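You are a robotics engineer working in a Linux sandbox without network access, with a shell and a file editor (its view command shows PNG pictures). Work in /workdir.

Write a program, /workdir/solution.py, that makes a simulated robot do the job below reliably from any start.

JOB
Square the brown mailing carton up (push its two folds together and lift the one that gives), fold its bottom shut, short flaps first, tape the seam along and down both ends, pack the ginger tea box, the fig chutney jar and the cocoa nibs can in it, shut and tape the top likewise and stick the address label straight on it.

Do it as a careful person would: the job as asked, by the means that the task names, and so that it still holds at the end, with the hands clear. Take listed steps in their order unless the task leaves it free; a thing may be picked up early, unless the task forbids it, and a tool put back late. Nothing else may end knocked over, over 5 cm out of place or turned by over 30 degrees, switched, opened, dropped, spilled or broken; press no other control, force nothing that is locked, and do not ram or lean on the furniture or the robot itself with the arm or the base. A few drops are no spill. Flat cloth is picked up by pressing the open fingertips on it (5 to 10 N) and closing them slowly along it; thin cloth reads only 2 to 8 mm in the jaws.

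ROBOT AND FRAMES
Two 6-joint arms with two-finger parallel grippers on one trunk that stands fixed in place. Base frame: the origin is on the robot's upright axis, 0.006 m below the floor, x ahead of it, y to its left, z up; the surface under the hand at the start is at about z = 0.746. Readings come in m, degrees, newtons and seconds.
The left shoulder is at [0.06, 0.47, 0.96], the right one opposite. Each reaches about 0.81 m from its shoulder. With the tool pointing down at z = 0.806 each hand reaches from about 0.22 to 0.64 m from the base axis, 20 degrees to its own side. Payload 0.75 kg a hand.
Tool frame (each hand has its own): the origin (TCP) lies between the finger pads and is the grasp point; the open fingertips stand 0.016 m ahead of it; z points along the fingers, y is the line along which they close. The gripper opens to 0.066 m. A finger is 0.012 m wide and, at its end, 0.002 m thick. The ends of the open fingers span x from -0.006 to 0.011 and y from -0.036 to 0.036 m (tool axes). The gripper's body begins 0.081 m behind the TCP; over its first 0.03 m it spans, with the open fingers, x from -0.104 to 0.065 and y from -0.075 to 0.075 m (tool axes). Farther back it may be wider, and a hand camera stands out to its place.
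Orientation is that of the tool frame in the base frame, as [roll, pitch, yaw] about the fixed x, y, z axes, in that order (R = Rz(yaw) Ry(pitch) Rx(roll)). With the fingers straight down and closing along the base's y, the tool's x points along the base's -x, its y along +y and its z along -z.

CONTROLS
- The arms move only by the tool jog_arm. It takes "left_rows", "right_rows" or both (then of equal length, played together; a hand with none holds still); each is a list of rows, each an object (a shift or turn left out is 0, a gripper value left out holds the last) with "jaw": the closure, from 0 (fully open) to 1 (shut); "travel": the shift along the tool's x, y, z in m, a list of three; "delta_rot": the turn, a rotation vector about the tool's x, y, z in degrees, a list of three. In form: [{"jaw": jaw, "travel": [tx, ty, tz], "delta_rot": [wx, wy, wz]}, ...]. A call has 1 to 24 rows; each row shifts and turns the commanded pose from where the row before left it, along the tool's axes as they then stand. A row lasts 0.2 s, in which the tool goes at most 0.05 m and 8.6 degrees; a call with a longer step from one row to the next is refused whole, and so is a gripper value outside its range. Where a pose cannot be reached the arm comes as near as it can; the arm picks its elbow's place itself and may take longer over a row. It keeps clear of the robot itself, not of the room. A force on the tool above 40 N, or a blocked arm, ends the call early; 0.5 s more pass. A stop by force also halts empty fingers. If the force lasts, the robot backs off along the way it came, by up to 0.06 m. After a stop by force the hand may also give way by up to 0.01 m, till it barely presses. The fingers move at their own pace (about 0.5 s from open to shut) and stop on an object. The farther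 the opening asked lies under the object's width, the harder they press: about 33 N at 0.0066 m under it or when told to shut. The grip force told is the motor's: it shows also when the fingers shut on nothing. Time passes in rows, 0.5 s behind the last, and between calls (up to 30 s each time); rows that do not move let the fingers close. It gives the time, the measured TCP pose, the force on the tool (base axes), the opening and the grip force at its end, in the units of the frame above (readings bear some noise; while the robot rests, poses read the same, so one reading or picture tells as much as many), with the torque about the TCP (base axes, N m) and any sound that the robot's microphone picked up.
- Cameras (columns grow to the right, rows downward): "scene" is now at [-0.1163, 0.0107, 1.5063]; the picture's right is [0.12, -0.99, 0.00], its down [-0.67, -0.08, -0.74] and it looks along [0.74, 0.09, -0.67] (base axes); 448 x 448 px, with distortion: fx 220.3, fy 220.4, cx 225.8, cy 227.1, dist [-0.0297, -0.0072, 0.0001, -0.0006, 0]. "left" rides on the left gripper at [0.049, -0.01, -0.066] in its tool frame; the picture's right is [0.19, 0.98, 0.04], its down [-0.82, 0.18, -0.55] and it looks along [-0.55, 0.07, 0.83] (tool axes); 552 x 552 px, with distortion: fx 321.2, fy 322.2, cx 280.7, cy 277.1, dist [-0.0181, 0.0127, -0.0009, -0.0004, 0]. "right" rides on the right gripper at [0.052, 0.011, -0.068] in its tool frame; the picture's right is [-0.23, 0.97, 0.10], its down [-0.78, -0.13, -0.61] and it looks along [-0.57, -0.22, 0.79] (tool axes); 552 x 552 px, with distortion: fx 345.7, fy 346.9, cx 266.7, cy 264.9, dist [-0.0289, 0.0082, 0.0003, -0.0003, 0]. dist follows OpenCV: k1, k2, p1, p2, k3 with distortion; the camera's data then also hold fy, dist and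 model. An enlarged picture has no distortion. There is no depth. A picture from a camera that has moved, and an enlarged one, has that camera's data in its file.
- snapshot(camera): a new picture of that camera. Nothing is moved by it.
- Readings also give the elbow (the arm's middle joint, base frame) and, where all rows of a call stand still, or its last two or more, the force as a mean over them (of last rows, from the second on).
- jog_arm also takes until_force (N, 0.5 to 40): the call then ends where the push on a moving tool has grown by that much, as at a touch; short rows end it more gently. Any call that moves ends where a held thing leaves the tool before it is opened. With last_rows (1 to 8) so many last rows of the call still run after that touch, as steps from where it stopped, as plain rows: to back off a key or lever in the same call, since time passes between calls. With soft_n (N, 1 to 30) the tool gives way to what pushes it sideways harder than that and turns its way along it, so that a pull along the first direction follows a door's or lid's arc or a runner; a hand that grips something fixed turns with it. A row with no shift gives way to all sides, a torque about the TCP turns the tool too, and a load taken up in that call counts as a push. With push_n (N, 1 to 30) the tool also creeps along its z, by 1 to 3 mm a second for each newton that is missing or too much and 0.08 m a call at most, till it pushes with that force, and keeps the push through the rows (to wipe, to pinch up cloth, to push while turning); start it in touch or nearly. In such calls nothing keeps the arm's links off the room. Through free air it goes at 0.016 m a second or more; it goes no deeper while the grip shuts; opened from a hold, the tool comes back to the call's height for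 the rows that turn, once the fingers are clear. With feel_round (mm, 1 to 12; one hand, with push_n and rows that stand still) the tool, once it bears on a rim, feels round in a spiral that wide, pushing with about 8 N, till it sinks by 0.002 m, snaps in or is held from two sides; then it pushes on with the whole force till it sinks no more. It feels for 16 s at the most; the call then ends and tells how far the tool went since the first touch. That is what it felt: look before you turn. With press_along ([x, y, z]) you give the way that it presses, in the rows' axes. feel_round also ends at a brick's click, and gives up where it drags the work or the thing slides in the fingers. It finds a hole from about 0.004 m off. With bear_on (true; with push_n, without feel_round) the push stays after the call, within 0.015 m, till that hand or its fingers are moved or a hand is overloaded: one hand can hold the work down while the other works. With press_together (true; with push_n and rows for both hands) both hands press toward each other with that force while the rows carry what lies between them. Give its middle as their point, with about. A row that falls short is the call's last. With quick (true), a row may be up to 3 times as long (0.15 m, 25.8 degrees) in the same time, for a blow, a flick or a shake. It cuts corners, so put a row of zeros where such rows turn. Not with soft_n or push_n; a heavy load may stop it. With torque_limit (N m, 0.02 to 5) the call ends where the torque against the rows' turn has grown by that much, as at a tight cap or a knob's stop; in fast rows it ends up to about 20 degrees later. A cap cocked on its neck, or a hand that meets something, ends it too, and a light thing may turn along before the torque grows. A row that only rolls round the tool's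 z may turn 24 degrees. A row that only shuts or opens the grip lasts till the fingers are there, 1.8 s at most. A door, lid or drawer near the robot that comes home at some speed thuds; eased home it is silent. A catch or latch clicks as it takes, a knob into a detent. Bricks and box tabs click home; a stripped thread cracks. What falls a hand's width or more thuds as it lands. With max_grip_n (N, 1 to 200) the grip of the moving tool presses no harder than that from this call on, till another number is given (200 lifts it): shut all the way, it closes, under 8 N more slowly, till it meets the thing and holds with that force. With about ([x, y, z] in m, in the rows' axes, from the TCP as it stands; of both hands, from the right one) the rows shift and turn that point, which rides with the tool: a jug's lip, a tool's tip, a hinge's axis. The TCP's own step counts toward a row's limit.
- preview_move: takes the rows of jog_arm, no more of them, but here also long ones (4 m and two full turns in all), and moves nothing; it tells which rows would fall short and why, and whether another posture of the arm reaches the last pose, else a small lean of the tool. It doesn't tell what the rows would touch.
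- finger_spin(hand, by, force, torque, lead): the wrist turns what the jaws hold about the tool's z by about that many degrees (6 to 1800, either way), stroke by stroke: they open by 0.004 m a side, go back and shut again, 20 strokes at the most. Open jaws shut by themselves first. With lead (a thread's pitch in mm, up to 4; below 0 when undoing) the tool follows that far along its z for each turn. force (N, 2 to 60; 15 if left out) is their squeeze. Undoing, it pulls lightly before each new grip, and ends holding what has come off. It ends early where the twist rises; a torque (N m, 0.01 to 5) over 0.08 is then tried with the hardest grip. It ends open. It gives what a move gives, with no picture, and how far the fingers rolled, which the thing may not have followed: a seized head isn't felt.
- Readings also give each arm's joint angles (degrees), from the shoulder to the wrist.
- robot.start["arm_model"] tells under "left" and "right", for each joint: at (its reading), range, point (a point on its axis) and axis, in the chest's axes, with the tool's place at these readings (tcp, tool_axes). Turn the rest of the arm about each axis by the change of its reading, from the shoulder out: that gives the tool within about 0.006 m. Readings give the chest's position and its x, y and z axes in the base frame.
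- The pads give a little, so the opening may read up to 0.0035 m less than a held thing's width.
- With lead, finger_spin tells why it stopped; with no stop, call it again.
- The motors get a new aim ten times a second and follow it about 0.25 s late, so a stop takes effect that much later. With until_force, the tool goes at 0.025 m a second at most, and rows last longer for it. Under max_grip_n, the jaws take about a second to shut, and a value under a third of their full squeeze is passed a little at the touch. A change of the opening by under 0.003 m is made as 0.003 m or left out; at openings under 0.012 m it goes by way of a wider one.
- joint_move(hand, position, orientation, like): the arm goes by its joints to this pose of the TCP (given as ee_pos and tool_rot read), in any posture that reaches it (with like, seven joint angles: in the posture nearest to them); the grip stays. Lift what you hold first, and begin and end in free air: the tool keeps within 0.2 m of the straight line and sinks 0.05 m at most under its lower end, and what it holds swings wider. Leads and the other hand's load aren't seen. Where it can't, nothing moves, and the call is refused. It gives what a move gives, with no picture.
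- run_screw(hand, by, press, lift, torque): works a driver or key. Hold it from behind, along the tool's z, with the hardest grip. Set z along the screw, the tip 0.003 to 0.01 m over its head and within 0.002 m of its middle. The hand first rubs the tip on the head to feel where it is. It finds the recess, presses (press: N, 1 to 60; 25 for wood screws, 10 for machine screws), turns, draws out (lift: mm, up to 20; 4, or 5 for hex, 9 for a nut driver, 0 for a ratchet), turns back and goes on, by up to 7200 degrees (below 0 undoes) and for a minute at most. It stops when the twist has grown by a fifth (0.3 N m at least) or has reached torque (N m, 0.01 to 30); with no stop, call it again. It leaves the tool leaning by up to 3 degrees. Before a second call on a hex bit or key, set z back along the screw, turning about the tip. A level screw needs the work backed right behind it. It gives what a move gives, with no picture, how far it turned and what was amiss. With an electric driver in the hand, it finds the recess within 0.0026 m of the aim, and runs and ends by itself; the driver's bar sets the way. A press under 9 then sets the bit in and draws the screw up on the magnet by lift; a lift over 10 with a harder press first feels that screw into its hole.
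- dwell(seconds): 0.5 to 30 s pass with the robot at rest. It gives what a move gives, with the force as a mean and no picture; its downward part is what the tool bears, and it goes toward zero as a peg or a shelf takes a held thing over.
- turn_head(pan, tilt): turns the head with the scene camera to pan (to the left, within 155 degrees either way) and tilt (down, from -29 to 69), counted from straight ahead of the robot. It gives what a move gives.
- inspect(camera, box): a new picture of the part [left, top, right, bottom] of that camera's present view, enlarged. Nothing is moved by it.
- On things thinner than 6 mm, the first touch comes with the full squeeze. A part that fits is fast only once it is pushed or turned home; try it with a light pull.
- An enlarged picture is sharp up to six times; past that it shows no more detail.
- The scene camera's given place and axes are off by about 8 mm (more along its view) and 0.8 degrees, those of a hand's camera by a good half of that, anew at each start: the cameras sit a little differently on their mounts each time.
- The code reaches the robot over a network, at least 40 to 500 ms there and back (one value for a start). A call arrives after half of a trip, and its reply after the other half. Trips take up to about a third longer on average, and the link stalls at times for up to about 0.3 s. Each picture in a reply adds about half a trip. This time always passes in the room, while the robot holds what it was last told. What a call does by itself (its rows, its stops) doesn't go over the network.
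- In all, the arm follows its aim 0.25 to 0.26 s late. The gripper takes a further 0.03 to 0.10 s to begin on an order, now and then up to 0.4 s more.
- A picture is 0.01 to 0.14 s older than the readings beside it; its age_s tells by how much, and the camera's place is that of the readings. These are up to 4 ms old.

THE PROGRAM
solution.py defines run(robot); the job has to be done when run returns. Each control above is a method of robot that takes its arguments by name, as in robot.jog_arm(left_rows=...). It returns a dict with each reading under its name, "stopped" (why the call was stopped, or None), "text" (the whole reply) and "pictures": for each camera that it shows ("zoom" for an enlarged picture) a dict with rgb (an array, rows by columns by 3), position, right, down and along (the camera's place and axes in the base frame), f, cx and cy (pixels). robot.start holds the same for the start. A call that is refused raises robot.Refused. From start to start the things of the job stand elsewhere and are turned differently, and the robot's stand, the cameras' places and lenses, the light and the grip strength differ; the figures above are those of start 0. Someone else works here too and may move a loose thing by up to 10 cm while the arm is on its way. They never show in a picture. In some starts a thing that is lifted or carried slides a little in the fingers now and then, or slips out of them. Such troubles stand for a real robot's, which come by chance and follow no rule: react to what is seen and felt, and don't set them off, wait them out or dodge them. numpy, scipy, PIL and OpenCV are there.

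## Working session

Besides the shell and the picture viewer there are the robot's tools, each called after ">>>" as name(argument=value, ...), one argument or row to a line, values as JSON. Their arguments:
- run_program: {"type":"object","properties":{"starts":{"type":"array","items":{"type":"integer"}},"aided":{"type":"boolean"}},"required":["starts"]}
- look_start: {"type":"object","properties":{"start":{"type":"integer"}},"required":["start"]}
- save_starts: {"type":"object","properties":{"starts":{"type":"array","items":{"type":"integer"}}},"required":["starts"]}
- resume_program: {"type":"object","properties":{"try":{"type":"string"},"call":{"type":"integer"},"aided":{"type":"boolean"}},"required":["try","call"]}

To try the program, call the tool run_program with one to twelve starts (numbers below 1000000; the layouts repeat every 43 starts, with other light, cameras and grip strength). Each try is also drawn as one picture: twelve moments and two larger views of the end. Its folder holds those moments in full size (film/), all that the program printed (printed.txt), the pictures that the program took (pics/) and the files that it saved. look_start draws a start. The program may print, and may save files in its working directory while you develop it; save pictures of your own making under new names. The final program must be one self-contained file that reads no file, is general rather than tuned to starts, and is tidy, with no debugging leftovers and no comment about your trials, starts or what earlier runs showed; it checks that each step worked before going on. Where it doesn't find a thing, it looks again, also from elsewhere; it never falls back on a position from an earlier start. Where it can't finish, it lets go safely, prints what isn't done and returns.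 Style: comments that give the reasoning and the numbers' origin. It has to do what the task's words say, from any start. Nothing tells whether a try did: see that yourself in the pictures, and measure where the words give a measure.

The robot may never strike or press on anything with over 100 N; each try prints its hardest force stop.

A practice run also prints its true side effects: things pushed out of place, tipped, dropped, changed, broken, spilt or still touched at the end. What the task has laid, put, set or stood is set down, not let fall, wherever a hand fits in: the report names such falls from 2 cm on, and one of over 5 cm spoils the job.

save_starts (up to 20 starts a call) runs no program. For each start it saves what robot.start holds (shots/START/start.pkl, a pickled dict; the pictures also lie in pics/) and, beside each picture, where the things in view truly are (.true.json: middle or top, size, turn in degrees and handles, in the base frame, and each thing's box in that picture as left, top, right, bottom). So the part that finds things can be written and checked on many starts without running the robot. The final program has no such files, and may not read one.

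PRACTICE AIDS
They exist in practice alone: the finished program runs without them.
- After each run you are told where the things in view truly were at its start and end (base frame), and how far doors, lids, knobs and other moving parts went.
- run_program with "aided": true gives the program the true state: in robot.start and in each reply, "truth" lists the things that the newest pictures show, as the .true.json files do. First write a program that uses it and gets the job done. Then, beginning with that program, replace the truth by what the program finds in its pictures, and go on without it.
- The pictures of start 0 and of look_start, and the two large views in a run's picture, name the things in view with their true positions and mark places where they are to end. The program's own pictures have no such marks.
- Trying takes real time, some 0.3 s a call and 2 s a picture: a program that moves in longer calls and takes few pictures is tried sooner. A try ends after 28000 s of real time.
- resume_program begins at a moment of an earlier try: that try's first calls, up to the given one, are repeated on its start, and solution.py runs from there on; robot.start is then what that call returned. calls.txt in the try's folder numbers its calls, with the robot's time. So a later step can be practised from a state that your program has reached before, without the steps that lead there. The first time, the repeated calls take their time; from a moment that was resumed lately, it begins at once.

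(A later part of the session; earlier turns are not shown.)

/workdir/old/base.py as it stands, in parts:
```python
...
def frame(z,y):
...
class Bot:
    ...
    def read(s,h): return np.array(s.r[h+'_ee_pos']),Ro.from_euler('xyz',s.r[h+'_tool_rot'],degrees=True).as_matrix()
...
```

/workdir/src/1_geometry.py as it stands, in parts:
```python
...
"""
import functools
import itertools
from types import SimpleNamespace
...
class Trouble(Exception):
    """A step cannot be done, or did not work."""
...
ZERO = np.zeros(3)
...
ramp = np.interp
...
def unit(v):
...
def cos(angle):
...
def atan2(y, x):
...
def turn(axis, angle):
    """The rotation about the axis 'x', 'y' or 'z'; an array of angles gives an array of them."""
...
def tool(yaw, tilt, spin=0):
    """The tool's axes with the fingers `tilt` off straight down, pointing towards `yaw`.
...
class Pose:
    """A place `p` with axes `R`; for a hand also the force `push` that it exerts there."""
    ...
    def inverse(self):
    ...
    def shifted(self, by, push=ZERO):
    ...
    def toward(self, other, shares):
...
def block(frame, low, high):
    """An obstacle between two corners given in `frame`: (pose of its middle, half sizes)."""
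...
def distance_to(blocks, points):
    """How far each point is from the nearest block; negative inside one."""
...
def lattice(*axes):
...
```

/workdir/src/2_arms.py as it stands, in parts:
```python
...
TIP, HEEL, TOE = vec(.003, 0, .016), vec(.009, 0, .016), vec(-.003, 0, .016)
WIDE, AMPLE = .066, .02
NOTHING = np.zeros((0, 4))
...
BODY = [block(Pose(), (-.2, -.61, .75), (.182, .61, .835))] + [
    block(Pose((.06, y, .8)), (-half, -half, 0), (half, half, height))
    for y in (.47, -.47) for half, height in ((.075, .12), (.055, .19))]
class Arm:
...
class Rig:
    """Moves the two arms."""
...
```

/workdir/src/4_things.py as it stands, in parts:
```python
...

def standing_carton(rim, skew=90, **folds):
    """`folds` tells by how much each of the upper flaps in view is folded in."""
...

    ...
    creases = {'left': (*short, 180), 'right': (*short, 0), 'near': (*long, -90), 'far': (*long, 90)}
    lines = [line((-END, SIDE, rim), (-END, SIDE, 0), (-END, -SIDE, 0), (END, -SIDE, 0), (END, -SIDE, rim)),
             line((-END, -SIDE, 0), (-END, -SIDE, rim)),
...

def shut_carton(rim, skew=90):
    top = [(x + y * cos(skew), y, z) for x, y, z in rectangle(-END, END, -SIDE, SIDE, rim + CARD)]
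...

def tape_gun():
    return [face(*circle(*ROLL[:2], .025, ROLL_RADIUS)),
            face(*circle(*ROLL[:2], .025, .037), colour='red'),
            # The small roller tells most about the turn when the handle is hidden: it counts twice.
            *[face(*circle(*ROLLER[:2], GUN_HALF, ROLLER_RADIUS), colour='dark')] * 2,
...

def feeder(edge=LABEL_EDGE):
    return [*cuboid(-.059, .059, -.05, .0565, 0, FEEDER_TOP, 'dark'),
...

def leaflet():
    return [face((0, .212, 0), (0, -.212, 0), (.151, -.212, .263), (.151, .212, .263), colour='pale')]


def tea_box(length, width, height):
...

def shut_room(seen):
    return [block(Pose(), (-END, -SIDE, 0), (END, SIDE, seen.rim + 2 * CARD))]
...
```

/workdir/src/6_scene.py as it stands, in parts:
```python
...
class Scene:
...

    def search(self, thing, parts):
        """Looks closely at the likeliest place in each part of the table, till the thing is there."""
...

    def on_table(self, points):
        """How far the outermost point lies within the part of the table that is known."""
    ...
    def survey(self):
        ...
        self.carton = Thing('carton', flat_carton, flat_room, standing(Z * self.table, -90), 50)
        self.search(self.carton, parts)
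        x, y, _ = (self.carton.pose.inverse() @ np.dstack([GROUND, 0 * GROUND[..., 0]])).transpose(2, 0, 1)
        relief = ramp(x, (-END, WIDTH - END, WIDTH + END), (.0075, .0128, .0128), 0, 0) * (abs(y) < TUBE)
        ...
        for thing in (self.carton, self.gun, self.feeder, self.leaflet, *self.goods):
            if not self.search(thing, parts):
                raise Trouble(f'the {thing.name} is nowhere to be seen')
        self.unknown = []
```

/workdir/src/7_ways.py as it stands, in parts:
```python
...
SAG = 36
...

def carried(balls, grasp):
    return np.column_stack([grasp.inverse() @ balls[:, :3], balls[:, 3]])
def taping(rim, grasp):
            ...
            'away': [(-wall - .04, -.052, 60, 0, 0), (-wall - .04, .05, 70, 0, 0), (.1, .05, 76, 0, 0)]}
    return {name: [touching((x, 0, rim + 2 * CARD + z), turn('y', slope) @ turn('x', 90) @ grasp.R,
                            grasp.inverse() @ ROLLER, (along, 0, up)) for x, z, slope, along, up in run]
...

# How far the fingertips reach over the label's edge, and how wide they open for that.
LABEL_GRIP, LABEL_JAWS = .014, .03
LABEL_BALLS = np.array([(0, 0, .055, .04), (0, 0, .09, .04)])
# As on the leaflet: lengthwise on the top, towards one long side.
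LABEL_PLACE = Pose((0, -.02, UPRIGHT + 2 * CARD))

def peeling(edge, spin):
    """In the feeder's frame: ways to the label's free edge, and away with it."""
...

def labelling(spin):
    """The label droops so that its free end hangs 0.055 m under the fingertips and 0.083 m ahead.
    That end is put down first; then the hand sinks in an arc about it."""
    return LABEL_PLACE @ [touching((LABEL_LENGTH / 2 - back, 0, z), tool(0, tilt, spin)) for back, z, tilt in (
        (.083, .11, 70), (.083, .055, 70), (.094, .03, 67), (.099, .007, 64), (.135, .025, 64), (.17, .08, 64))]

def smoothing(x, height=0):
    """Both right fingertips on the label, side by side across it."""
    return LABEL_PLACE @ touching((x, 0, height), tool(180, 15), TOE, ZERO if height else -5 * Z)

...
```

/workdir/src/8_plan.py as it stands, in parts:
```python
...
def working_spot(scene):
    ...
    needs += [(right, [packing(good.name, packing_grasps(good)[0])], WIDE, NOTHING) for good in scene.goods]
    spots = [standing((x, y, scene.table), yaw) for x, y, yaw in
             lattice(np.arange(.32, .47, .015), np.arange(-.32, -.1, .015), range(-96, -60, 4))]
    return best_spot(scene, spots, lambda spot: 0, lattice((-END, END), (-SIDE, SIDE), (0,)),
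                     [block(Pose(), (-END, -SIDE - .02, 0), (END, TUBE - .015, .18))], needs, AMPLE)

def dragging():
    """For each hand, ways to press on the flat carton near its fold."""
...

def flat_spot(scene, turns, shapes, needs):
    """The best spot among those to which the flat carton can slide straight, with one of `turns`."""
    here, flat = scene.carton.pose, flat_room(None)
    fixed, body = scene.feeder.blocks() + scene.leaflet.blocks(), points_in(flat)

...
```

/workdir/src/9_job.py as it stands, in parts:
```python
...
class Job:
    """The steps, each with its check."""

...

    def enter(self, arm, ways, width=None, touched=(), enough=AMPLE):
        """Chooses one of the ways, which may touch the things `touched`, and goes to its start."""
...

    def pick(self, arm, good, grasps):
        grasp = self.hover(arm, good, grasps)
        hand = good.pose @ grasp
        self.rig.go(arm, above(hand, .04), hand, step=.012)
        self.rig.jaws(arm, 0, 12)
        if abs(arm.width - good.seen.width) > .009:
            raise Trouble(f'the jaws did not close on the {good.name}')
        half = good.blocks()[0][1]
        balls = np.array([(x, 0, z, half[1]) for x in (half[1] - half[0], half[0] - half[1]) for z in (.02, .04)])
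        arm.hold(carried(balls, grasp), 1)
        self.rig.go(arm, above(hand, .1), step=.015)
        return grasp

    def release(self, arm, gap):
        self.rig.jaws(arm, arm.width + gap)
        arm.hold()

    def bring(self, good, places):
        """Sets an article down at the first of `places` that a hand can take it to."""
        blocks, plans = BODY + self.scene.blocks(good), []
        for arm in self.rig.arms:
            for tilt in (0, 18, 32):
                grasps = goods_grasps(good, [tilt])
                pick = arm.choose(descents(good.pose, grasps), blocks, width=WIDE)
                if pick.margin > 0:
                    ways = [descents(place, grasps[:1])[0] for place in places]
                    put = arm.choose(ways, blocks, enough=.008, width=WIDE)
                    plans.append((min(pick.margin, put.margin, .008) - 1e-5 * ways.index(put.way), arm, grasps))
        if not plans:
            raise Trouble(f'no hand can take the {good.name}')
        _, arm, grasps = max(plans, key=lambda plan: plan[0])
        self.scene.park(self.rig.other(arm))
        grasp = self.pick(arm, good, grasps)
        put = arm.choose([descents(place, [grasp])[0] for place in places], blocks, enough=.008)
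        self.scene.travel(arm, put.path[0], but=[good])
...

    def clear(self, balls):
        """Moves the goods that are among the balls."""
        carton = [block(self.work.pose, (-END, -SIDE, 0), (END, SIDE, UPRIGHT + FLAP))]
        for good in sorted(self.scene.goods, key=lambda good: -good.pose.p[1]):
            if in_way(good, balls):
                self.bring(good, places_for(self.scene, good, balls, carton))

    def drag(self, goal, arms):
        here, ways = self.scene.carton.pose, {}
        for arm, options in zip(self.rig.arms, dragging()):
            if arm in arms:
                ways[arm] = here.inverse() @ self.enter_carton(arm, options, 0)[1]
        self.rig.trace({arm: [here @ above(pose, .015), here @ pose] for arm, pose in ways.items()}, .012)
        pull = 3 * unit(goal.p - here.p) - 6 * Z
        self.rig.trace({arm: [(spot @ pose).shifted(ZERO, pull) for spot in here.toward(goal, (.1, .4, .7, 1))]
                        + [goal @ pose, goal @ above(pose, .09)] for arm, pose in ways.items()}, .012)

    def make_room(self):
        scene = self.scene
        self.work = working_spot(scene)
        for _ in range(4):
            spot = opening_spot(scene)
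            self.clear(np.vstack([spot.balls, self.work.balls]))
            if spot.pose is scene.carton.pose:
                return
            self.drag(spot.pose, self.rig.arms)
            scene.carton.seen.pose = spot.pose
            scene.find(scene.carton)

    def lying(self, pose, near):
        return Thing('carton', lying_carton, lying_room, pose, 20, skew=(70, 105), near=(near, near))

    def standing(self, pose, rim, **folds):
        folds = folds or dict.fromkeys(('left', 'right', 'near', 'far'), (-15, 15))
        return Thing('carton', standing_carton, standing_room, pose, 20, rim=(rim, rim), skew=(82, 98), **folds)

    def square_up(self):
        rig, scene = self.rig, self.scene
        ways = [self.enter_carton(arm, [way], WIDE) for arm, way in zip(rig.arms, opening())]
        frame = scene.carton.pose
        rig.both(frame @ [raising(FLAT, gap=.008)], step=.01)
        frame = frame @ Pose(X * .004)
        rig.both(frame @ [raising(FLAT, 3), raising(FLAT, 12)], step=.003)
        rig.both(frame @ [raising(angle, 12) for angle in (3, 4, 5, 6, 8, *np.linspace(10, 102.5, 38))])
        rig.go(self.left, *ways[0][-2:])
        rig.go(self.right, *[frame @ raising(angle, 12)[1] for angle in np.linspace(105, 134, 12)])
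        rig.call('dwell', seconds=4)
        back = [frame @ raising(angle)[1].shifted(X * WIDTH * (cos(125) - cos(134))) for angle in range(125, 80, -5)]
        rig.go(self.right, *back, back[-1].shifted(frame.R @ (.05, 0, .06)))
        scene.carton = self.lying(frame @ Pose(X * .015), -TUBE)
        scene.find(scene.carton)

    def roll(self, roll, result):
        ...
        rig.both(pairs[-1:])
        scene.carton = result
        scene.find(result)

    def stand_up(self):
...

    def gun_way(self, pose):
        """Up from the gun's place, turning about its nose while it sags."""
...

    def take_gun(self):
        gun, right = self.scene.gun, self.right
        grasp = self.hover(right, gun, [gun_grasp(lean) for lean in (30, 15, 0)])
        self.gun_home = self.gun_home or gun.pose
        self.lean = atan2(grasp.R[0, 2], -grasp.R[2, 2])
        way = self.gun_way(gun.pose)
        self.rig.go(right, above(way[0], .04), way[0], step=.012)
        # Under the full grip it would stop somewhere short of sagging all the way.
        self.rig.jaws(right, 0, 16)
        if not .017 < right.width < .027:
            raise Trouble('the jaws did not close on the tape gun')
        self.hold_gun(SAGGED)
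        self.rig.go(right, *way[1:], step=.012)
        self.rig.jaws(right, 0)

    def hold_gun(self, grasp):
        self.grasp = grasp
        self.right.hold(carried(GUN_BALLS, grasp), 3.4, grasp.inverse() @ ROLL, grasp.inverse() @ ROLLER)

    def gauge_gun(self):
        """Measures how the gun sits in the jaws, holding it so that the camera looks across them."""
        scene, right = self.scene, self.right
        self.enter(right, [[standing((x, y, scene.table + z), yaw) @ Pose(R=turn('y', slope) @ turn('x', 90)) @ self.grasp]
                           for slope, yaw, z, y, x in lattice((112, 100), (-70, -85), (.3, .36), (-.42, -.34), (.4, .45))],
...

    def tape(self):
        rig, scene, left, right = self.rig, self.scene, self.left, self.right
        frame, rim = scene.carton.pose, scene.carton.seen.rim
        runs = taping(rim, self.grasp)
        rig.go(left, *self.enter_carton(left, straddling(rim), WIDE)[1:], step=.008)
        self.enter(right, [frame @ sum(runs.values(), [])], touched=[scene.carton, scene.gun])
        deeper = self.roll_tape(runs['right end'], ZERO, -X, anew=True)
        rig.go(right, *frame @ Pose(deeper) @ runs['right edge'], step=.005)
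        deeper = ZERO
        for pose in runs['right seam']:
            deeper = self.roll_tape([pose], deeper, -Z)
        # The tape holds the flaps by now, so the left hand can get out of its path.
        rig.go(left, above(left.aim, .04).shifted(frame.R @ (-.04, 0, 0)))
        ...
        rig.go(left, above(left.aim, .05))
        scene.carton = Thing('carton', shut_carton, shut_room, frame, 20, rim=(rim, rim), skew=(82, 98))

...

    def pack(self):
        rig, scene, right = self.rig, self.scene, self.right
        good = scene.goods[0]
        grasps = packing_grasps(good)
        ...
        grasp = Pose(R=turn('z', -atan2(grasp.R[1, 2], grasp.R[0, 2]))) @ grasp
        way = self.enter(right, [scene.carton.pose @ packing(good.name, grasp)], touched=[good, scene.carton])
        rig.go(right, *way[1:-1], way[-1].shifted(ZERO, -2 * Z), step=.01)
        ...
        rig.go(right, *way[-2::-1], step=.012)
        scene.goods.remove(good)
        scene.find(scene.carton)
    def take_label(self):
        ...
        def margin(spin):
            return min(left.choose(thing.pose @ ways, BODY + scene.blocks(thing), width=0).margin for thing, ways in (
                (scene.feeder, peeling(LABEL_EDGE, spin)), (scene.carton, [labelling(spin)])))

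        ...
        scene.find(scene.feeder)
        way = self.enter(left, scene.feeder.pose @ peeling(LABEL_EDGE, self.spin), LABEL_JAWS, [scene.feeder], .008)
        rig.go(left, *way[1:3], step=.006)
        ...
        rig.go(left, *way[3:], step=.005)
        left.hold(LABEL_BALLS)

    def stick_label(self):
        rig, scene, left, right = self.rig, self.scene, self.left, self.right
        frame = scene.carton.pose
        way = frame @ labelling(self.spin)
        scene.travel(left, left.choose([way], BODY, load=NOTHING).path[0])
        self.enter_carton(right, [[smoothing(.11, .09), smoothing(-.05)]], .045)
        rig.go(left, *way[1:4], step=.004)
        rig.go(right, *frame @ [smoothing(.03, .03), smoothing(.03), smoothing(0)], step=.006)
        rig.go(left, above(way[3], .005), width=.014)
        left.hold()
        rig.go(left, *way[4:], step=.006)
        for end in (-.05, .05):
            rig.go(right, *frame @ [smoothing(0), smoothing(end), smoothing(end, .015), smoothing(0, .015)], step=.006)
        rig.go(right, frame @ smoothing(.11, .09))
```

View /tmp/m.png

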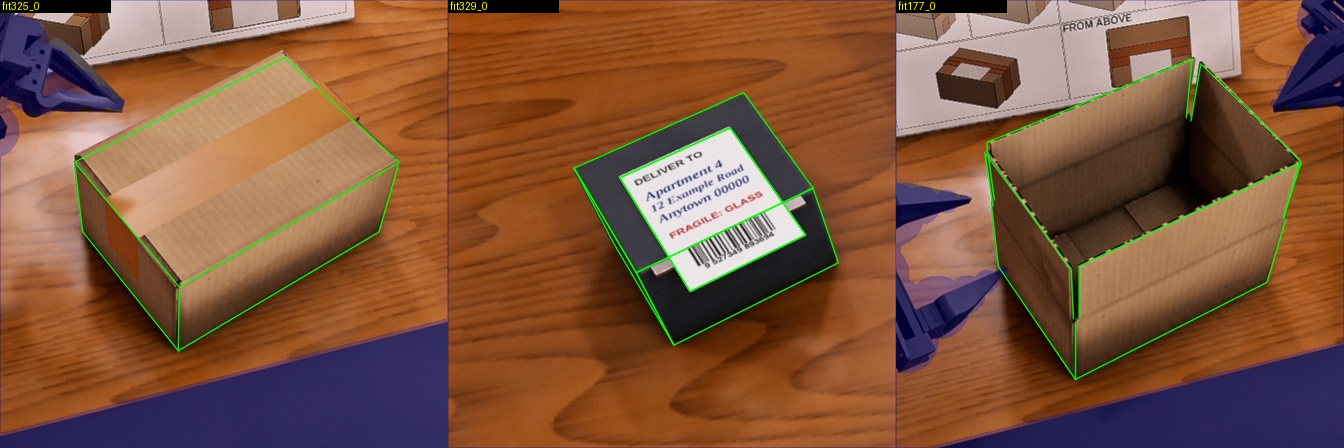

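```bash
cd /workdir; cp -r src /tmp/src_bak1; python3 - <<'E'
import sys; sys.path.insert(0,'tools'); from ed import *
sub("import functools\n","import contextlib\nimport functools\n")
cut("def shut_carton(rim, skew=90):","\n\n\ndef tape_gun",'''def taped_carton(rim, skew):
    """With both edges of the tape, along the top and down the end that the scene camera sees."""
    end, side, top = END + CARD / 2, SIDE + CARD / 2, rim + 2 * CARD
    return skewed([line((-end, side, top), (-end, side, 0), (-end, -side, 0), (end, -side, 0), (end, -side, top)),
                   line((-end, -side, 0), *rectangle(-end, end, -side, side, top), (-end, -side, top)),
                   *[line((-end, y, top - .035), (-end, y, top), (end, y, top)) for y in (-.024, .024)]], skew)''')
cut("    lines = [line((-END, SIDE, rim), (-END, SIDE, 0)","\n\n\ndef taped_carton","""    return skewed([line((-END, SIDE, rim), (-END, SIDE, 0), (-END, -SIDE, 0), (END, -SIDE, 0), (END, -SIDE, rim)),
                   line((-END, -SIDE, 0), (-END, -SIDE, rim)),
                   *[flap(angle, *creases[name]) for name, angle in folds.items()]], skew)""")
sub("def standing_carton(rim, skew=90, **folds):","""def skewed(lines, skew):
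    return [line(*[(x + y * cos(skew), y, z) for x, y, z in corners]) for _, corners in lines]


def standing_carton(rim, skew, **folds):""")
sub("def shut_room(seen):","def taped_room(seen):")
cut("def feeder(edge=LABEL_EDGE):","\n\n\ndef leaflet()","""def feeder():
    top = rectangle(-LABEL_WIDTH / 2, LABEL_WIDTH / 2, LABEL_EDGE, LABEL_EDGE + LABEL_LENGTH, FEEDER_TOP)
    return [*cuboid(-.059, .059, -.05, .0565, 0, FEEDER_TOP, 'dark'), *[face(*top, colour='pale')] * 2]""")
# scene
cut("    def search(self, thing, parts):","    def on_table",'''    def peek(self, thing, frame):
        """The same, seen from 0.33 m by the camera of a free hand that reaches there."""
        ways = [[Pose(frame.p, tool(yaw, tilt)) @ Pose((.13, 0, -.21))] for tilt in (0, 20) for yaw in range(0, 360, 45)]
        for arm in self.rig.arms:
            choice = arm.choose(ways, BODY + self.blocks(), self.rig.other(arm), width=WIDE)
            if choice.margin > .005 and not len(arm.load):
                self.travel(arm, choice.path[0], WIDE)
                seen = self.look(thing, frame, arm=arm)
                self.park(arm)
                return seen
        return self.look(thing, frame)

    def search(self, thing, parts, elsewhere=True):
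        """Looks closely at the likeliest place in each part of the table, till the thing is there."""
        guesses = [self.outline(thing, Pose((*frame.p[:2], thing.pose.p[2]), thing.pose.R), .26,
                                thing.turned).fit([view]) for frame, view in parts]
        guesses.sort(key=lambda guess: -guess.quality)
        for look, guess in itertools.product([self.look, self.peek][:1 + elsewhere], guesses):
            seen = look(thing, guess.pose)
            if seen.quality > SURE:
                thing.seen = seen
                return True
        return False

    def spot(self, thing, arm=None):
        """Looks for a thing where it should be, and failing that, round about."""
        seen = self.look(thing, thing.pose, arm=arm)
        if seen.quality < SURE:
            seen = self.look(thing, self.look(thing, thing.pose, .13, 40).pose)
        if seen.quality >= SURE:
            thing.seen = seen
        return seen.quality >= SURE

    def find(self, thing, arm=None):
        """The same, and then once more with the arms out of the way, all over the table."""
        if not self.spot(thing, arm):
            for each in self.rig.arms:
                self.park(each)
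            if not self.spot(thing) and not self.search(thing, self.thirds()):
                raise Trouble(f'the {thing.name} is not to be seen as it should be')

''')
sub("        self.search(self.carton, parts)\n","        self.search(self.carton, parts, elsewhere=False)\n")
sub("""            if not self.search(thing, parts):
                raise Trouble(f'the {thing.name} is nowhere to be seen')
        self.unknown = []
""","""            if not self.search(thing, parts) and not self.search(thing, self.thirds()):
                raise Trouble(f'the {thing.name} is nowhere to be seen')
        self.unknown = []
        # Where something stands there is table too.
        feet = [thing.pose.p[:2] + .02 * lattice((-1, 1), (-1, 1)) for thing in (self.gun, self.feeder, *self.goods)]
        self.top = cv2.convexHull(np.float32(np.vstack([self.top[:, 0], *feet])))
""")
# ways
cut("    return {name: [touching((x, 0, rim + 2 * CARD + z)","\n\n\n# How far the fingertips reach",'''
    def hand(x, z, slope, along, up):
        # The push on the left wall twists the gun by 4 degrees and takes it 6 mm off the seam.
        aside = along > 0
        return touching((x, .006 * aside, rim + 2 * CARD + z),
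                        turn('z', -4 * aside) @ turn('y', slope) @ turn('x', 90) @ grasp.R,
                        grasp.inverse() @ ROLLER, (along, 0, up))

    return {name: [hand(*entry) for entry in run] for name, run in runs.items()}''')
cut("def peeling(edge, spin):","\n\n\ndef labelling",'''def peeling(spin):
    """In the feeder's frame: ways to the label's free edge, and away with it."""
    return [[touching((0, LABEL_EDGE + y, FEEDER_TOP + z), tool(90, tilt, spin)) for y, z in (
        (-.025, .05), (-.012, .004), (LABEL_GRIP, 0), (-.01, .015), (-.03, .04), (-.04, .1))] for tilt in (70, 60, 50)]''')
sub("def smoothing(x, height=0):","def dabbing(x, height=0):")
sub("ZERO if height else -5 * Z)","ZERO if height else -6 * Z)")
sub('''def carried(balls, grasp):''','''def gun_ways(pose, leans=(30, 15, 0)):
    """Ways down to the gun's place. It turns about its nose there, by as much as it sags."""
    nose = Pose((ROLLER[0], 0, -GUN_HALF))
    ways = [[pose @ Pose(nose @ Pose(R=turn('y', angle)) @ nose.inverse() @ HANDLE, gun_grasp(lean).R)
             for angle in np.linspace(SAG - lean, 0, 4)] for lean in leans]
    return [[above(way[0], .06), *way] for way in ways]


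def carried(balls, grasp):''')
# plan
sub("""    spots = [standing((x, y, scene.table), yaw) for x, y, yaw in
             lattice(np.arange(.32, .47, .015), np.arange(-.32, -.1, .015), range(-96, -60, 4))]
""","""    needs += [(left, [labelling(spin) for spin in (-90, 90)], 0, NOTHING)]
    spots = [standing((x, y, scene.table), yaw) for x, y, yaw in
             lattice(np.arange(.32, .47, .015), np.arange(-.32, -.1, .015), range(-96, -60, 4))]
    # The gun may be laid aside for a time, but in the end it needs its own place again.
    right_end = lattice((END,), (-SIDE, 0, SIDE), (.03,))
    spots = [spot for spot in spots if distance_to(scene.gun.blocks(), spot @ right_end).min() > .03]
""")
cut("def dragging():","\n\n\ndef flat_spot",'''def dragging(x, angles=((90, 0), (180, 0), (0, 0))):
    """Ways to press on the flat carton, which is 0.008 m thick at its left fold and 0.012 m
    from its first crease on."""
    hands = [touching((x, 0, ramp(x, (-.08, .04), (.008, .012))), tool(*hand), HEEL, -6 * Z) for hand in angles]
    return [[above(pose, .09), pose] for pose in hands]''')
s=open('src/8_plan.py').read()
s+='''

def place_for_gun(scene, keep_clear):
    """The nearest free place for the tape gun, outside the balls `keep_clear`."""
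    gun, others = scene.gun, BODY + scene.blocks(scene.gun)
    body, foot = points_in(gun_room(None)), np.array([ROLL, ROLLER, HANDLE])
    places = [standing(gun.pose.p + (x, y, 0), gun.pose.yaw + yaw)
              for x, y, yaw in lattice(np.arange(-.2, .21, .025), np.arange(-.25, .11, .025), range(-180, 180, 20))]
    for place in sorted(places, key=lambda place: apart(place, gun.pose)):
        if (scene.on_table(place @ foot) > .005 and distance_to(others, place @ body).min() > .02
                and gap_to(gun.blocks(place), keep_clear) > .018
                and scene.rig.right.choose(gun_ways(place), others, width=WIDE).margin > .008):
            return place
    raise Trouble('there is no free place for the tape gun')
'''
open('src/8_plan.py','w').write(s)
E
sed -n 68,125p src/5_calibration.py
```

```text
def calibrate(shots, arms, table, relief, dice):
    """Corrects the arms from shots (view, arm or None, joint readings) of the table with `relief`
    lying on it. Gives the table's height, how the scene camera sits, and the outline of the part
    of the table that several pictures have shown to be there."""
    told = [view.camera for view, _, _ in shots]

    def slip(errors):
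        return Pose(errors[:3] / 1000, twist(errors[3:]))

    def cameras(errors):
        for arm, (offset, foot, seat) in zip(arms, errors[7:].reshape(2, 3, 6)):
            arm.offset, arm.shoulder, arm.seat = offset, arm.told @ slip(foot), slip(seat)
        return [arm.camera(camera, read) if arm else camera @ slip(errors[1:7])
                for camera, (_, arm, read) in zip(told, shots)]

    def paired(errors):
        places, axes = zip(*((camera.p, camera.R) for camera in cameras(errors)))
        return np.array(places)[pairs] - Z * errors[0] / 1000, np.array(axes)[pairs]

    def misses(errors):
        """How far apart (mm) the two rays of each pair meet the surface."""
        places, axes = paired(errors)
        ways = np.einsum('...ij,...j', axes, rays)
        hits = places + ways * (spots - places)[..., 2:] / ways[..., 2:]
        return 1000 * (hits[:, 0, :2] - hits[:, 1, :2])

    errors, views = np.zeros(len(SPREAD)), [view for view, _, _ in shots]
    for reach, loose, tight in ((45, 30, 2), (25, 10, 1), (5, 1.5, .5)):
        for view, camera in zip(views, cameras(errors)):
            view.camera = camera.shifted(-Z * errors[0] / 1000)
        pairs, spots = match_grain(views, np.dstack([GROUND, relief + table]), reach, dice)
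        if len(pairs) < 100:
            raise Trouble('the table shows too little pattern to calibrate the arms')
        places, axes = paired(errors)
        rays = np.einsum('...ji,...j', axes, spots - places)
        # However many patches a picture has, they share its errors and count as 25 at most.
        share = np.sqrt(np.minimum(1, 25 / np.bincount(pairs.ravel())[pairs].min(1)))
        for tolerance in np.geomspace(loose, tight, 10):
            miss = misses(errors)
            weight = (share / tolerance / (1 + (miss ** 2).sum(1) / tolerance ** 2))[:, None]
            slopes = np.array([((misses(errors + step) - miss) / .01 * weight).ravel()
                               for step in .01 * np.eye(len(errors))])
            errors = errors - np.linalg.solve(slopes @ slopes.T + np.diag(SPREAD ** -2),
                                              slopes @ (miss * weight).ravel() + errors / SPREAD ** 2)
    agree = norm(misses(errors), axis=1) < 1
    counts = np.bincount(pairs[agree].ravel(), minlength=len(shots))
    for arm in arms:
        if sum(count > 30 for count, shot in zip(counts, shots) if shot[1] is arm) < 5:
            raise Trouble(f'the pictures of the {arm.side} hand do not agree with each other')
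    seen, times = np.unique(spots[agree, 0, :2], axis=0, return_counts=True)
    return table + errors[0] / 1000, slip(errors[1:7]), cv2.convexHull(np.float32(seen[times > 1]))
```

```bash
cd /workdir; python3 - <<'E'
import sys; sys.path.insert(0,'tools'); from ed import *
cut('    """The steps, each with its check."""',"    def enter(self, arm",'''    """The steps. Each checks what it has done, and can be begun again after a Trouble."""

    def __init__(self, robot):
        self.rig = Rig(robot)
        self.scene = Scene(self.rig)
        self.left, self.right = self.rig.arms
        self.work = None        # the spot where the carton is to stand
        self.squeeze = 12       # the force on its folds
        self.gun_home = None    # where the tape gun belongs
        self.grasp = SAGGED     # the hand's pose in the gun's frame
        self.spin = None        # which way round the hand holds the label
        self.way_back = None    # down to where the thing in the hand came from

    def stages(self):
        return [('find the things', self.scene.survey),
                ('square the carton up', self.square_up), ('stand it up', self.stand_up),
                ('fold the bottom shut', self.fold), ('tape the bottom', self.tape),
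                ('lay the carton down', self.lay_down), ('set it upright', self.set_upright),
                *[(f'pack the {name}', self.pack) for name in PACKING],
                ('fold the top shut', self.fold), ('tape the top', self.tape), ('stick the label on', self.label)]

    def persist(self, step, tries=3):
        for _ in range(tries - 1):
            try:
                return step()
            except Trouble as trouble:
                print(f'Trying again, as {trouble}.')
                self.let_go()
        return step()

    def let_go(self):
        """Backs the hands off, puts what they hold back where it came from, and parks them."""
        for arm in self.rig.arms[::-1]:
            with contextlib.suppress(Trouble):
                self.rig.go(arm, arm.pose, above(arm.pose @ Pose(-.02 * Z), .04), step=.01)
        for arm in self.rig.arms:
            with contextlib.suppress(Trouble):
                if len(arm.load) and arm.width > .003:
                    self.put_down(arm, *self.way_back)
                arm.hold()
                self.scene.park(arm)

''')
cut("    def pick(self, arm, good, grasps):","    def bring(",'''    def pick(self, arm, good, grasps):
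        grasp = self.hover(arm, good, grasps)
        hand = good.pose @ grasp
        self.rig.go(arm, above(hand, .04), hand, step=.012)
        self.grip(arm, good, good.seen.width, 12)
        half = good.blocks()[0][1]
        balls = np.array([(x, 0, z, half[1]) for x in (half[1] - half[0], half[0] - half[1]) for z in (.02, .04)])
        arm.hold(carried(balls, grasp), 1)
        self.way_back = good, [[above(hand, .1), hand]]
        self.rig.go(arm, above(hand, .1), step=.015)
        return grasp

    def grip(self, arm, thing, width, force):
        self.rig.jaws(arm, 0, force)
        if abs(arm.width - width) > .2 * width:
            self.rig.jaws(arm, WIDE)
            raise Trouble(f'the jaws did not close on the {thing.name}')

    def put_down(self, arm, thing, ways, gap=.03, into=None):
        """Sets what the hand holds down along one of the ways, with a light push so that it does
        not fall, opens by `gap` and comes back. Gives the hand's pose down there."""
        way = self.enter(arm, ways, touched=[thing, into], enough=.008)
        self.rig.go(arm, *way[1:-1], way[-1].shifted(ZERO, -Z * (1 + arm.weight)), step=.009)
        if arm.width < .01:
            raise Trouble(f'the {thing.name} has slipped out of the hand')
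        self.rig.jaws(arm, arm.width + gap)
        arm.hold()
        self.rig.go(arm, above(way[-1], .02), *[pose for pose in way[::-1] if pose.p[2] > way[-1].p[2] + .05], step=.015)
        return way[-1]

''')
cut("        put = arm.choose([descents(place, [grasp])[0]","    def clear(self","""        hand = self.put_down(arm, good, [[above(place @ grasp, .1), place @ grasp] for place in places])
        good.seen.pose = hand @ grasp.inverse()
        self.scene.find(good, arm)

""")
cut("    def clear(self, balls):","    def lying(self",'''    def clear(self, balls):
        """Moves the loose things that are among the balls."""
        scene = self.scene
        if in_way(scene.gun, balls):
            place = place_for_gun(scene, balls)
            self.take_gun()
            self.lay_gun(place)
        carton = [block(self.work.pose, (-END, -SIDE, 0), (END, SIDE, UPRIGHT + FLAP))]
        for good in sorted(scene.goods, key=lambda good: -good.pose.p[1]):
            if in_way(good, balls):
                self.bring(good, places_for(scene, good, balls, carton))

    def drag(self, goal):
        """Slides the flat carton, with a hand near each fold. If the left one does not reach it
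        yet, the right one moves it by its middle."""
        scene, here = self.scene, self.scene.carton.pose
        ways = {self.left: dragging(.03 - END, ((0, 20), (20, 35))), self.right: dragging(.17)}
        if self.left.choose(here @ ways[self.left], BODY + scene.blocks(scene.carton), width=0).margin < 0:
            ways = {self.right: dragging(SIDE)}
        hands = {arm: here.inverse() @ self.enter_carton(arm, options, 0)[1] for arm, options in ways.items()}
        if self.unmoved():
            self.rig.trace({arm: [here @ above(pose, .015), here @ pose] for arm, pose in hands.items()}, .012)
            pull = 3 * unit(goal.p - here.p) - 6 * Z
            self.rig.trace({arm: [(spot @ pose).shifted(ZERO, pull) for spot in here.toward(goal, (.1, .4, .7, 1))]
                            + [goal @ pose, goal @ above(pose, .09)] for arm, pose in hands.items()}, .012)
            scene.carton.seen.pose = goal
            scene.find(scene.carton)

    def unmoved(self):
        """Another look at the carton when the hands have come: someone may have moved it meanwhile."""
        before = self.scene.carton.seen
        if self.scene.spot(self.scene.carton) and apart(before.pose, self.scene.carton.pose) > .012:
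            return False
        self.scene.carton.seen = before     # that view was the freer one
        return True

    def make_room(self):
        """Clears the way and slides the flat carton till it can be opened. Ends with the hands
        over its folds, and gives their ways."""
        scene = self.scene
        self.work = self.work or working_spot(scene)
        for _ in range(6):
            spot = opening_spot(scene)
            self.clear(np.vstack([spot.balls, self.work.balls]))
            if spot.pose is not scene.carton.pose:
                self.drag(spot.pose)
                continue
            ways = [self.enter_carton(arm, [way], WIDE) for arm, way in zip(self.rig.arms, opening())]
            if self.unmoved():
                return ways
        raise Trouble('the carton does not come to where it can be opened')

    def expect(self, state):
        """Checks that the carton has come into a new state."""
        scene = self.scene
        if not scene.spot(state):
            if scene.spot(scene.carton):
                raise Trouble('the carton has stayed as it was')
            scene.carton = state
            scene.find(state)
        scene.carton = state

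''')
cut("    def square_up(self):","        rig.go(self.left, *ways[0][-2:])","""    def square_up(self):
        rig, scene = self.rig, self.scene
        ways, force = self.make_room(), self.squeeze
        self.squeeze += 4
        frame = scene.carton.pose
        rig.both(frame @ [raising(FLAT, gap=.008)], step=.01)
        frame = frame @ Pose(X * .004)
        rig.both(frame @ [raising(FLAT, 3), raising(FLAT, force)], step=.003)
        rig.both(frame @ [raising(angle, force) for angle in (3, 4, 5, 6, 8, 10)]
                 + frame @ [raising(angle, 12) for angle in np.linspace(12.5, 102.5, 37)])
""")
sub("""        scene.carton = self.lying(frame @ Pose(X * .015), -TUBE)
        scene.find(scene.carton)
""","""        self.expect(self.lying(frame @ Pose(X * .015), -TUBE))
""")
sub("""        scene.carton = result
        scene.find(result)
""","        self.expect(result)\n")
cut("    def gun_way(self, pose):","    def hold_gun",'''    def take_gun(self):
        gun, right = self.scene.gun, self.right
        grasp = self.hover(right, gun, [gun_grasp(lean) for lean in (30, 15, 0)])
        self.gun_home = self.gun_home or gun.pose
        way = gun_ways(gun.pose, [atan2(grasp.R[0, 2], -grasp.R[2, 2])])[0]
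        self.rig.go(right, above(way[-1], .04), way[-1], step=.012)
        # Under the full grip it would stop somewhere short of sagging all the way.
        self.grip(right, gun, .022, 16)
        self.hold_gun(SAGGED)
        self.way_back = gun, gun_ways(gun.pose)
        self.rig.go(right, *way[-2::-1], step=.012)
        self.rig.jaws(right, 0)

    def lay_gun(self, place):
        self.put_down(self.right, self.scene.gun, gun_ways(place), WIDE)
        self.scene.gun.seen.pose = place
        self.scene.find(self.scene.gun, self.right)

''')
sub("""    def tape(self):
        rig, scene, left, right = self.rig, self.scene, self.left, self.right
""","""    def lay_strip(self):
        rig, scene, left, right = self.rig, self.scene, self.left, self.right
""")
cut("        scene.carton = Thing('carton', shut_carton","    def pack(self)",'''
    def tape(self):
        scene = self.scene
        self.take_gun()
        self.gauge_gun()
        self.lay_strip()
        rim = scene.carton.seen.rim
        scene.carton = Thing('carton', taped_carton, taped_room, scene.carton.pose, 20, rim=(rim, rim), skew=(82, 98))
        self.lay_gun(scene.gun.pose if scene.goods else self.gun_home)
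        scene.find(scene.carton)

''')
cut("        way = self.enter(right, [scene.carton.pose @ packing(good.name","        scene.goods.remove(good)","""        self.put_down(right, good, [scene.carton.pose @ packing(good.name, grasp)], .008, scene.carton)
""")
sub("""        rig, scene, right = self.rig, self.scene, self.right
        good = scene.goods[0]""","""        scene, right = self.scene, self.right
        good = scene.goods[0]""")
sub("(scene.feeder, peeling(LABEL_EDGE, spin))","(scene.feeder, peeling(spin))")
sub("peeling(LABEL_EDGE, self.spin)","peeling(self.spin)")
cut("        left.hold(LABEL_BALLS)\n",None,'''        left.hold(LABEL_BALLS)
        scene.travel(left, left.choose([scene.carton.pose @ labelling(self.spin)], BODY, load=NOTHING).path[0])
        if self.label_at(scene.feeder.pose @ standing((0, LABEL_EDGE + LABEL_LENGTH / 2, FEEDER_TOP), 90)).quality > SURE:
            raise Trouble('the label has stayed on the feeder')

    def label_at(self, frame):
        return self.scene.look(Thing('label', label, None, frame, 20), frame, .03, 20)

    def label(self):
        rig, scene, left, right = self.rig, self.scene, self.left, self.right
        self.take_label()
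        frame = scene.carton.pose
        way = frame @ labelling(self.spin)
        self.enter_carton(right, [[dabbing(.11, .09), dabbing(-.05)]], .045)
        rig.go(left, *way[1:4], step=.004)
        rig.go(right, *frame @ [dabbing(.01, .03), dabbing(.01, .01), dabbing(.01)], step=.008)
        rig.go(left, above(way[3], .005), width=.014)
        left.hold()
        rig.go(left, *way[4:], step=.006)
        # Stroking would take the light carton along, so the label is dabbed down.
        rig.go(right, *frame @ [dabbing(x, height) for x in (.01, .03, .048, -.01, -.03, -.048) for height in (.01, 0, .01)],
               step=.008)
        for arm in (right, left):
            scene.park(arm)
        scene.find(scene.carton)
        seen = self.label_at(scene.carton.pose @ LABEL_PLACE)
        if seen.quality < SURE or abs(seen.pose.yaw - scene.carton.pose.yaw) > 6:
            raise Trouble('the label is not to be seen straight on the carton')


def run(robot):
    job = Job(robot)
    stages = job.stages()
    try:
        while stages:
            job.persist(stages[0][1])
            del stages[0]
        print('The carton is packed, taped and labelled.')
    except Trouble as trouble:
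        job.let_go()
        print(f'Stopped, as {trouble}. Not done: {", ".join(name for name, _ in stages)}.')
''')
E
cat tools/dry.py; cat dev/sv.py
```

```text
#!/usr/bin/env python3
# dry run of solution.py against a kinematic stub: dry.py [start ...]
import sys,pickle,json,numpy as np,os,glob,cv2,time
from scipy.spatial.transform import Rotation as Ro
def load(path='/workdir/solution.py'):
    G={'__name__':'solution'}; exec(compile(open(path).read(),path,'exec'),G); G['DRY']=True; return G
def survey(st):
    f=sorted(glob.glob(f'/workdir/runs/*_start{st}/survey.pkl')); return pickle.load(open(f[-1],'rb')) if f else None
def axes(p): return np.column_stack([p['right'],p['down'],p['along']])
def Kof(p): return np.array([[p['f'],0,p['cx']],[0,p['f'],p['cy']],[0,0,1]])
class Stub:
    class Refused(Exception): pass
    def __init__(s,G,st):
        s.st=st; s.G=G; s.start=S=pickle.load(open(f'/workdir/shots/{st}/start.pkl','rb')); s.D=survey(st)
        s.truth=list(s.D['T0'].values()) if s.D else json.load(open(f'/workdir/shots/{st}/pics/000_scene.true.json'))['things']
        S['truth']=s.truth
        s.arm={h:G['Arm'](h) for h in('left','right')}; s.t=0; s.pics=0; s.calls=0
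        s.q={h:np.delete(S[h+'_joint angles'],2)*a.mirror for h,a in s.arm.items()}; s.w={h:.066 for h in s.arm}
        s.cmd={h:a.pose_at(s.q[h]) for h,a in s.arm.items()}
    def reply(s,**k):
        s.calls+=1; s.t+=.3; r=dict(text='taken heard rip snap',stopped=None,t=round(s.t,1),**k)
        for h,a in s.arm.items():
            q=s.q[h]-a.lag(s.q[h],np.zeros(3)); r[h+'_joint angles']=np.insert(q*a.mirror,2,0).tolist(); r[h+'_grip_width']=s.w[h]; r[h+'_ee_pos']=a.pose_at(q).p.tolist(); r[h+'_force']=[0,0,0]
        return r
    def set(s,h,pose,like):
        a=s.arm[h]; S=[a.solve([pose],b)[0][0] for b in(1,-1)]; s.cmd[h]=pose
        s.q[h]=min(S,key=lambda q:np.abs(q-like).max())
        if np.linalg.norm(a.pose_at(s.q[h]).p-pose.p)>.001: print('STUB out of reach',h,pose.p)
    def joint_move(s,hand,position,orientation,like):
        json.dumps([position,orientation,like]); s.t+=1
        s.set(hand,s.G['Pose'](position,Ro.from_euler('xyz',orientation,degrees=True).as_matrix()),np.delete(like,2)*s.arm[hand].mirror); return s.reply()
    def jog_arm(s,**kw):
        json.dumps(kw); n=set()
        for h in s.arm:
            for r in kw.get(h+'_rows',[]):
                n.add(len(kw[h+'_rows'])); t,w=np.array(r.get('travel',[0,0,0.])),np.array(r.get('delta_rot',[0,0,0.]))
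                if np.linalg.norm(t)>.05 or np.linalg.norm(w)>8.6: raise s.Refused('row too long')
                s.set(h,s.cmd[h]@s.G['Pose'](t,s.G['twist'](w)),s.q[h])
                if 'jaw' in r: s.w[h]=.066*(1-r['jaw'])
        assert len(n)==1 and 1<=max(n)<=24; s.t+=.2*max(n)+.5; return s.reply()
    def dwell(s,seconds): s.t+=seconds; return s.reply()
    def turn_head(s,pan,tilt): return s.reply()
    def snapshot(s,camera):
        s.pics+=1; return s.reply(pictures={camera:s.D['scene'] if s.D and camera=='scene' else s.start['pictures'][camera]},truth=s.truth)
    def inspect(s,camera,box):
        json.dumps(box); s.pics+=1
        if not s.D: return s.reply(pictures={'zoom':s.start['pictures']['scene']},truth=s.truth)
        if camera!='scene':
            h,q,p=min((e for e in s.D['hand'] if e[0]==camera),key=lambda e:np.abs(e[1]-s.q[camera]).max())
            r=s.reply(pictures={'zoom':p},truth=s.truth)
            if np.abs(q-s.q[camera]).max()<8: r[h+'_joint angles']=np.insert(q*s.arm[h].mirror,2,0).tolist()
            return r
        return s.reply(pictures={'zoom':synth(s.D,box)},truth=s.truth)
def synth(D,box):
    c=D['scene']; l,t,r,b=box; k=448/max(r-l,b-t)
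    p=dict(position=c['position'],right=c['right'],down=c['down'],along=c['along'],f=c['f']*k,cx=(c['cx']+.5-l)*k-.5,cy=(c['cy']+.5-t)*k-.5)
    out=np.zeros((448,448,3),np.uint8)
    for q in [c]+D['over']+D['tiles']:
        H=Kof(p)@axes(p).T@axes(q)@np.linalg.inv(Kof(q)); k=q['f']/p['f']
        im=cv2.GaussianBlur(q['rgb'],(0,0),.45*k) if k>1.5 else q['rgb']
        m=cv2.warpPerspective(np.pad(np.ones((444,444),np.uint8),2),H,(448,448),flags=cv2.INTER_NEAREST)>0
        if m.any(): out[m]=cv2.warpPerspective(im,H,(448,448),flags=cv2.INTER_CUBIC)[m]
    return dict(p,rgb=out)
if __name__=='__main__':
    os.makedirs('/tmp/dry',exist_ok=True); os.chdir('/tmp/dry')
    for st in sys.argv[1:] or ['16']:
        G=load(); R=Stub(G,st); t=time.time(); G['run'](R); print(f'== dry {st}: {R.calls} calls, {R.pics} pics, sim {R.t:.0f} s, cpu {time.time()-t:.0f} s',flush=True)

def run(robot):
    robot = Spy(robot); sc = Scene(Rig(robot)); look = Scene.look; fit = Outline.fit
    def f(s, views):
        t = time.time(); r = fit(s, views); print(' %.2f(%.1fs)' % (r.quality, time.time() - t), end=''); return r
    def l(s, thing, *a, **k):
        r = look(s, thing, *a, **k); p, y, z = truth_of(robot._r.D['T1'], thing.name)
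        print('  ', thing.name, np.round(1000 * (r.pose.p - p)[:2]), '%.1f' % wrapped(r.pose.yaw - y, 180 if z else 360) if thing.turned else ''); return r
    Scene.look = l; Outline.fit = f
    try: sc.survey()
    except Trouble as e: print('TROUBLE', e)
    Scene.look = look; Outline.fit = fit
    open('/tmp/scene%s.pkl' % robot._r.st, 'wb').write(dumps(sc))
```

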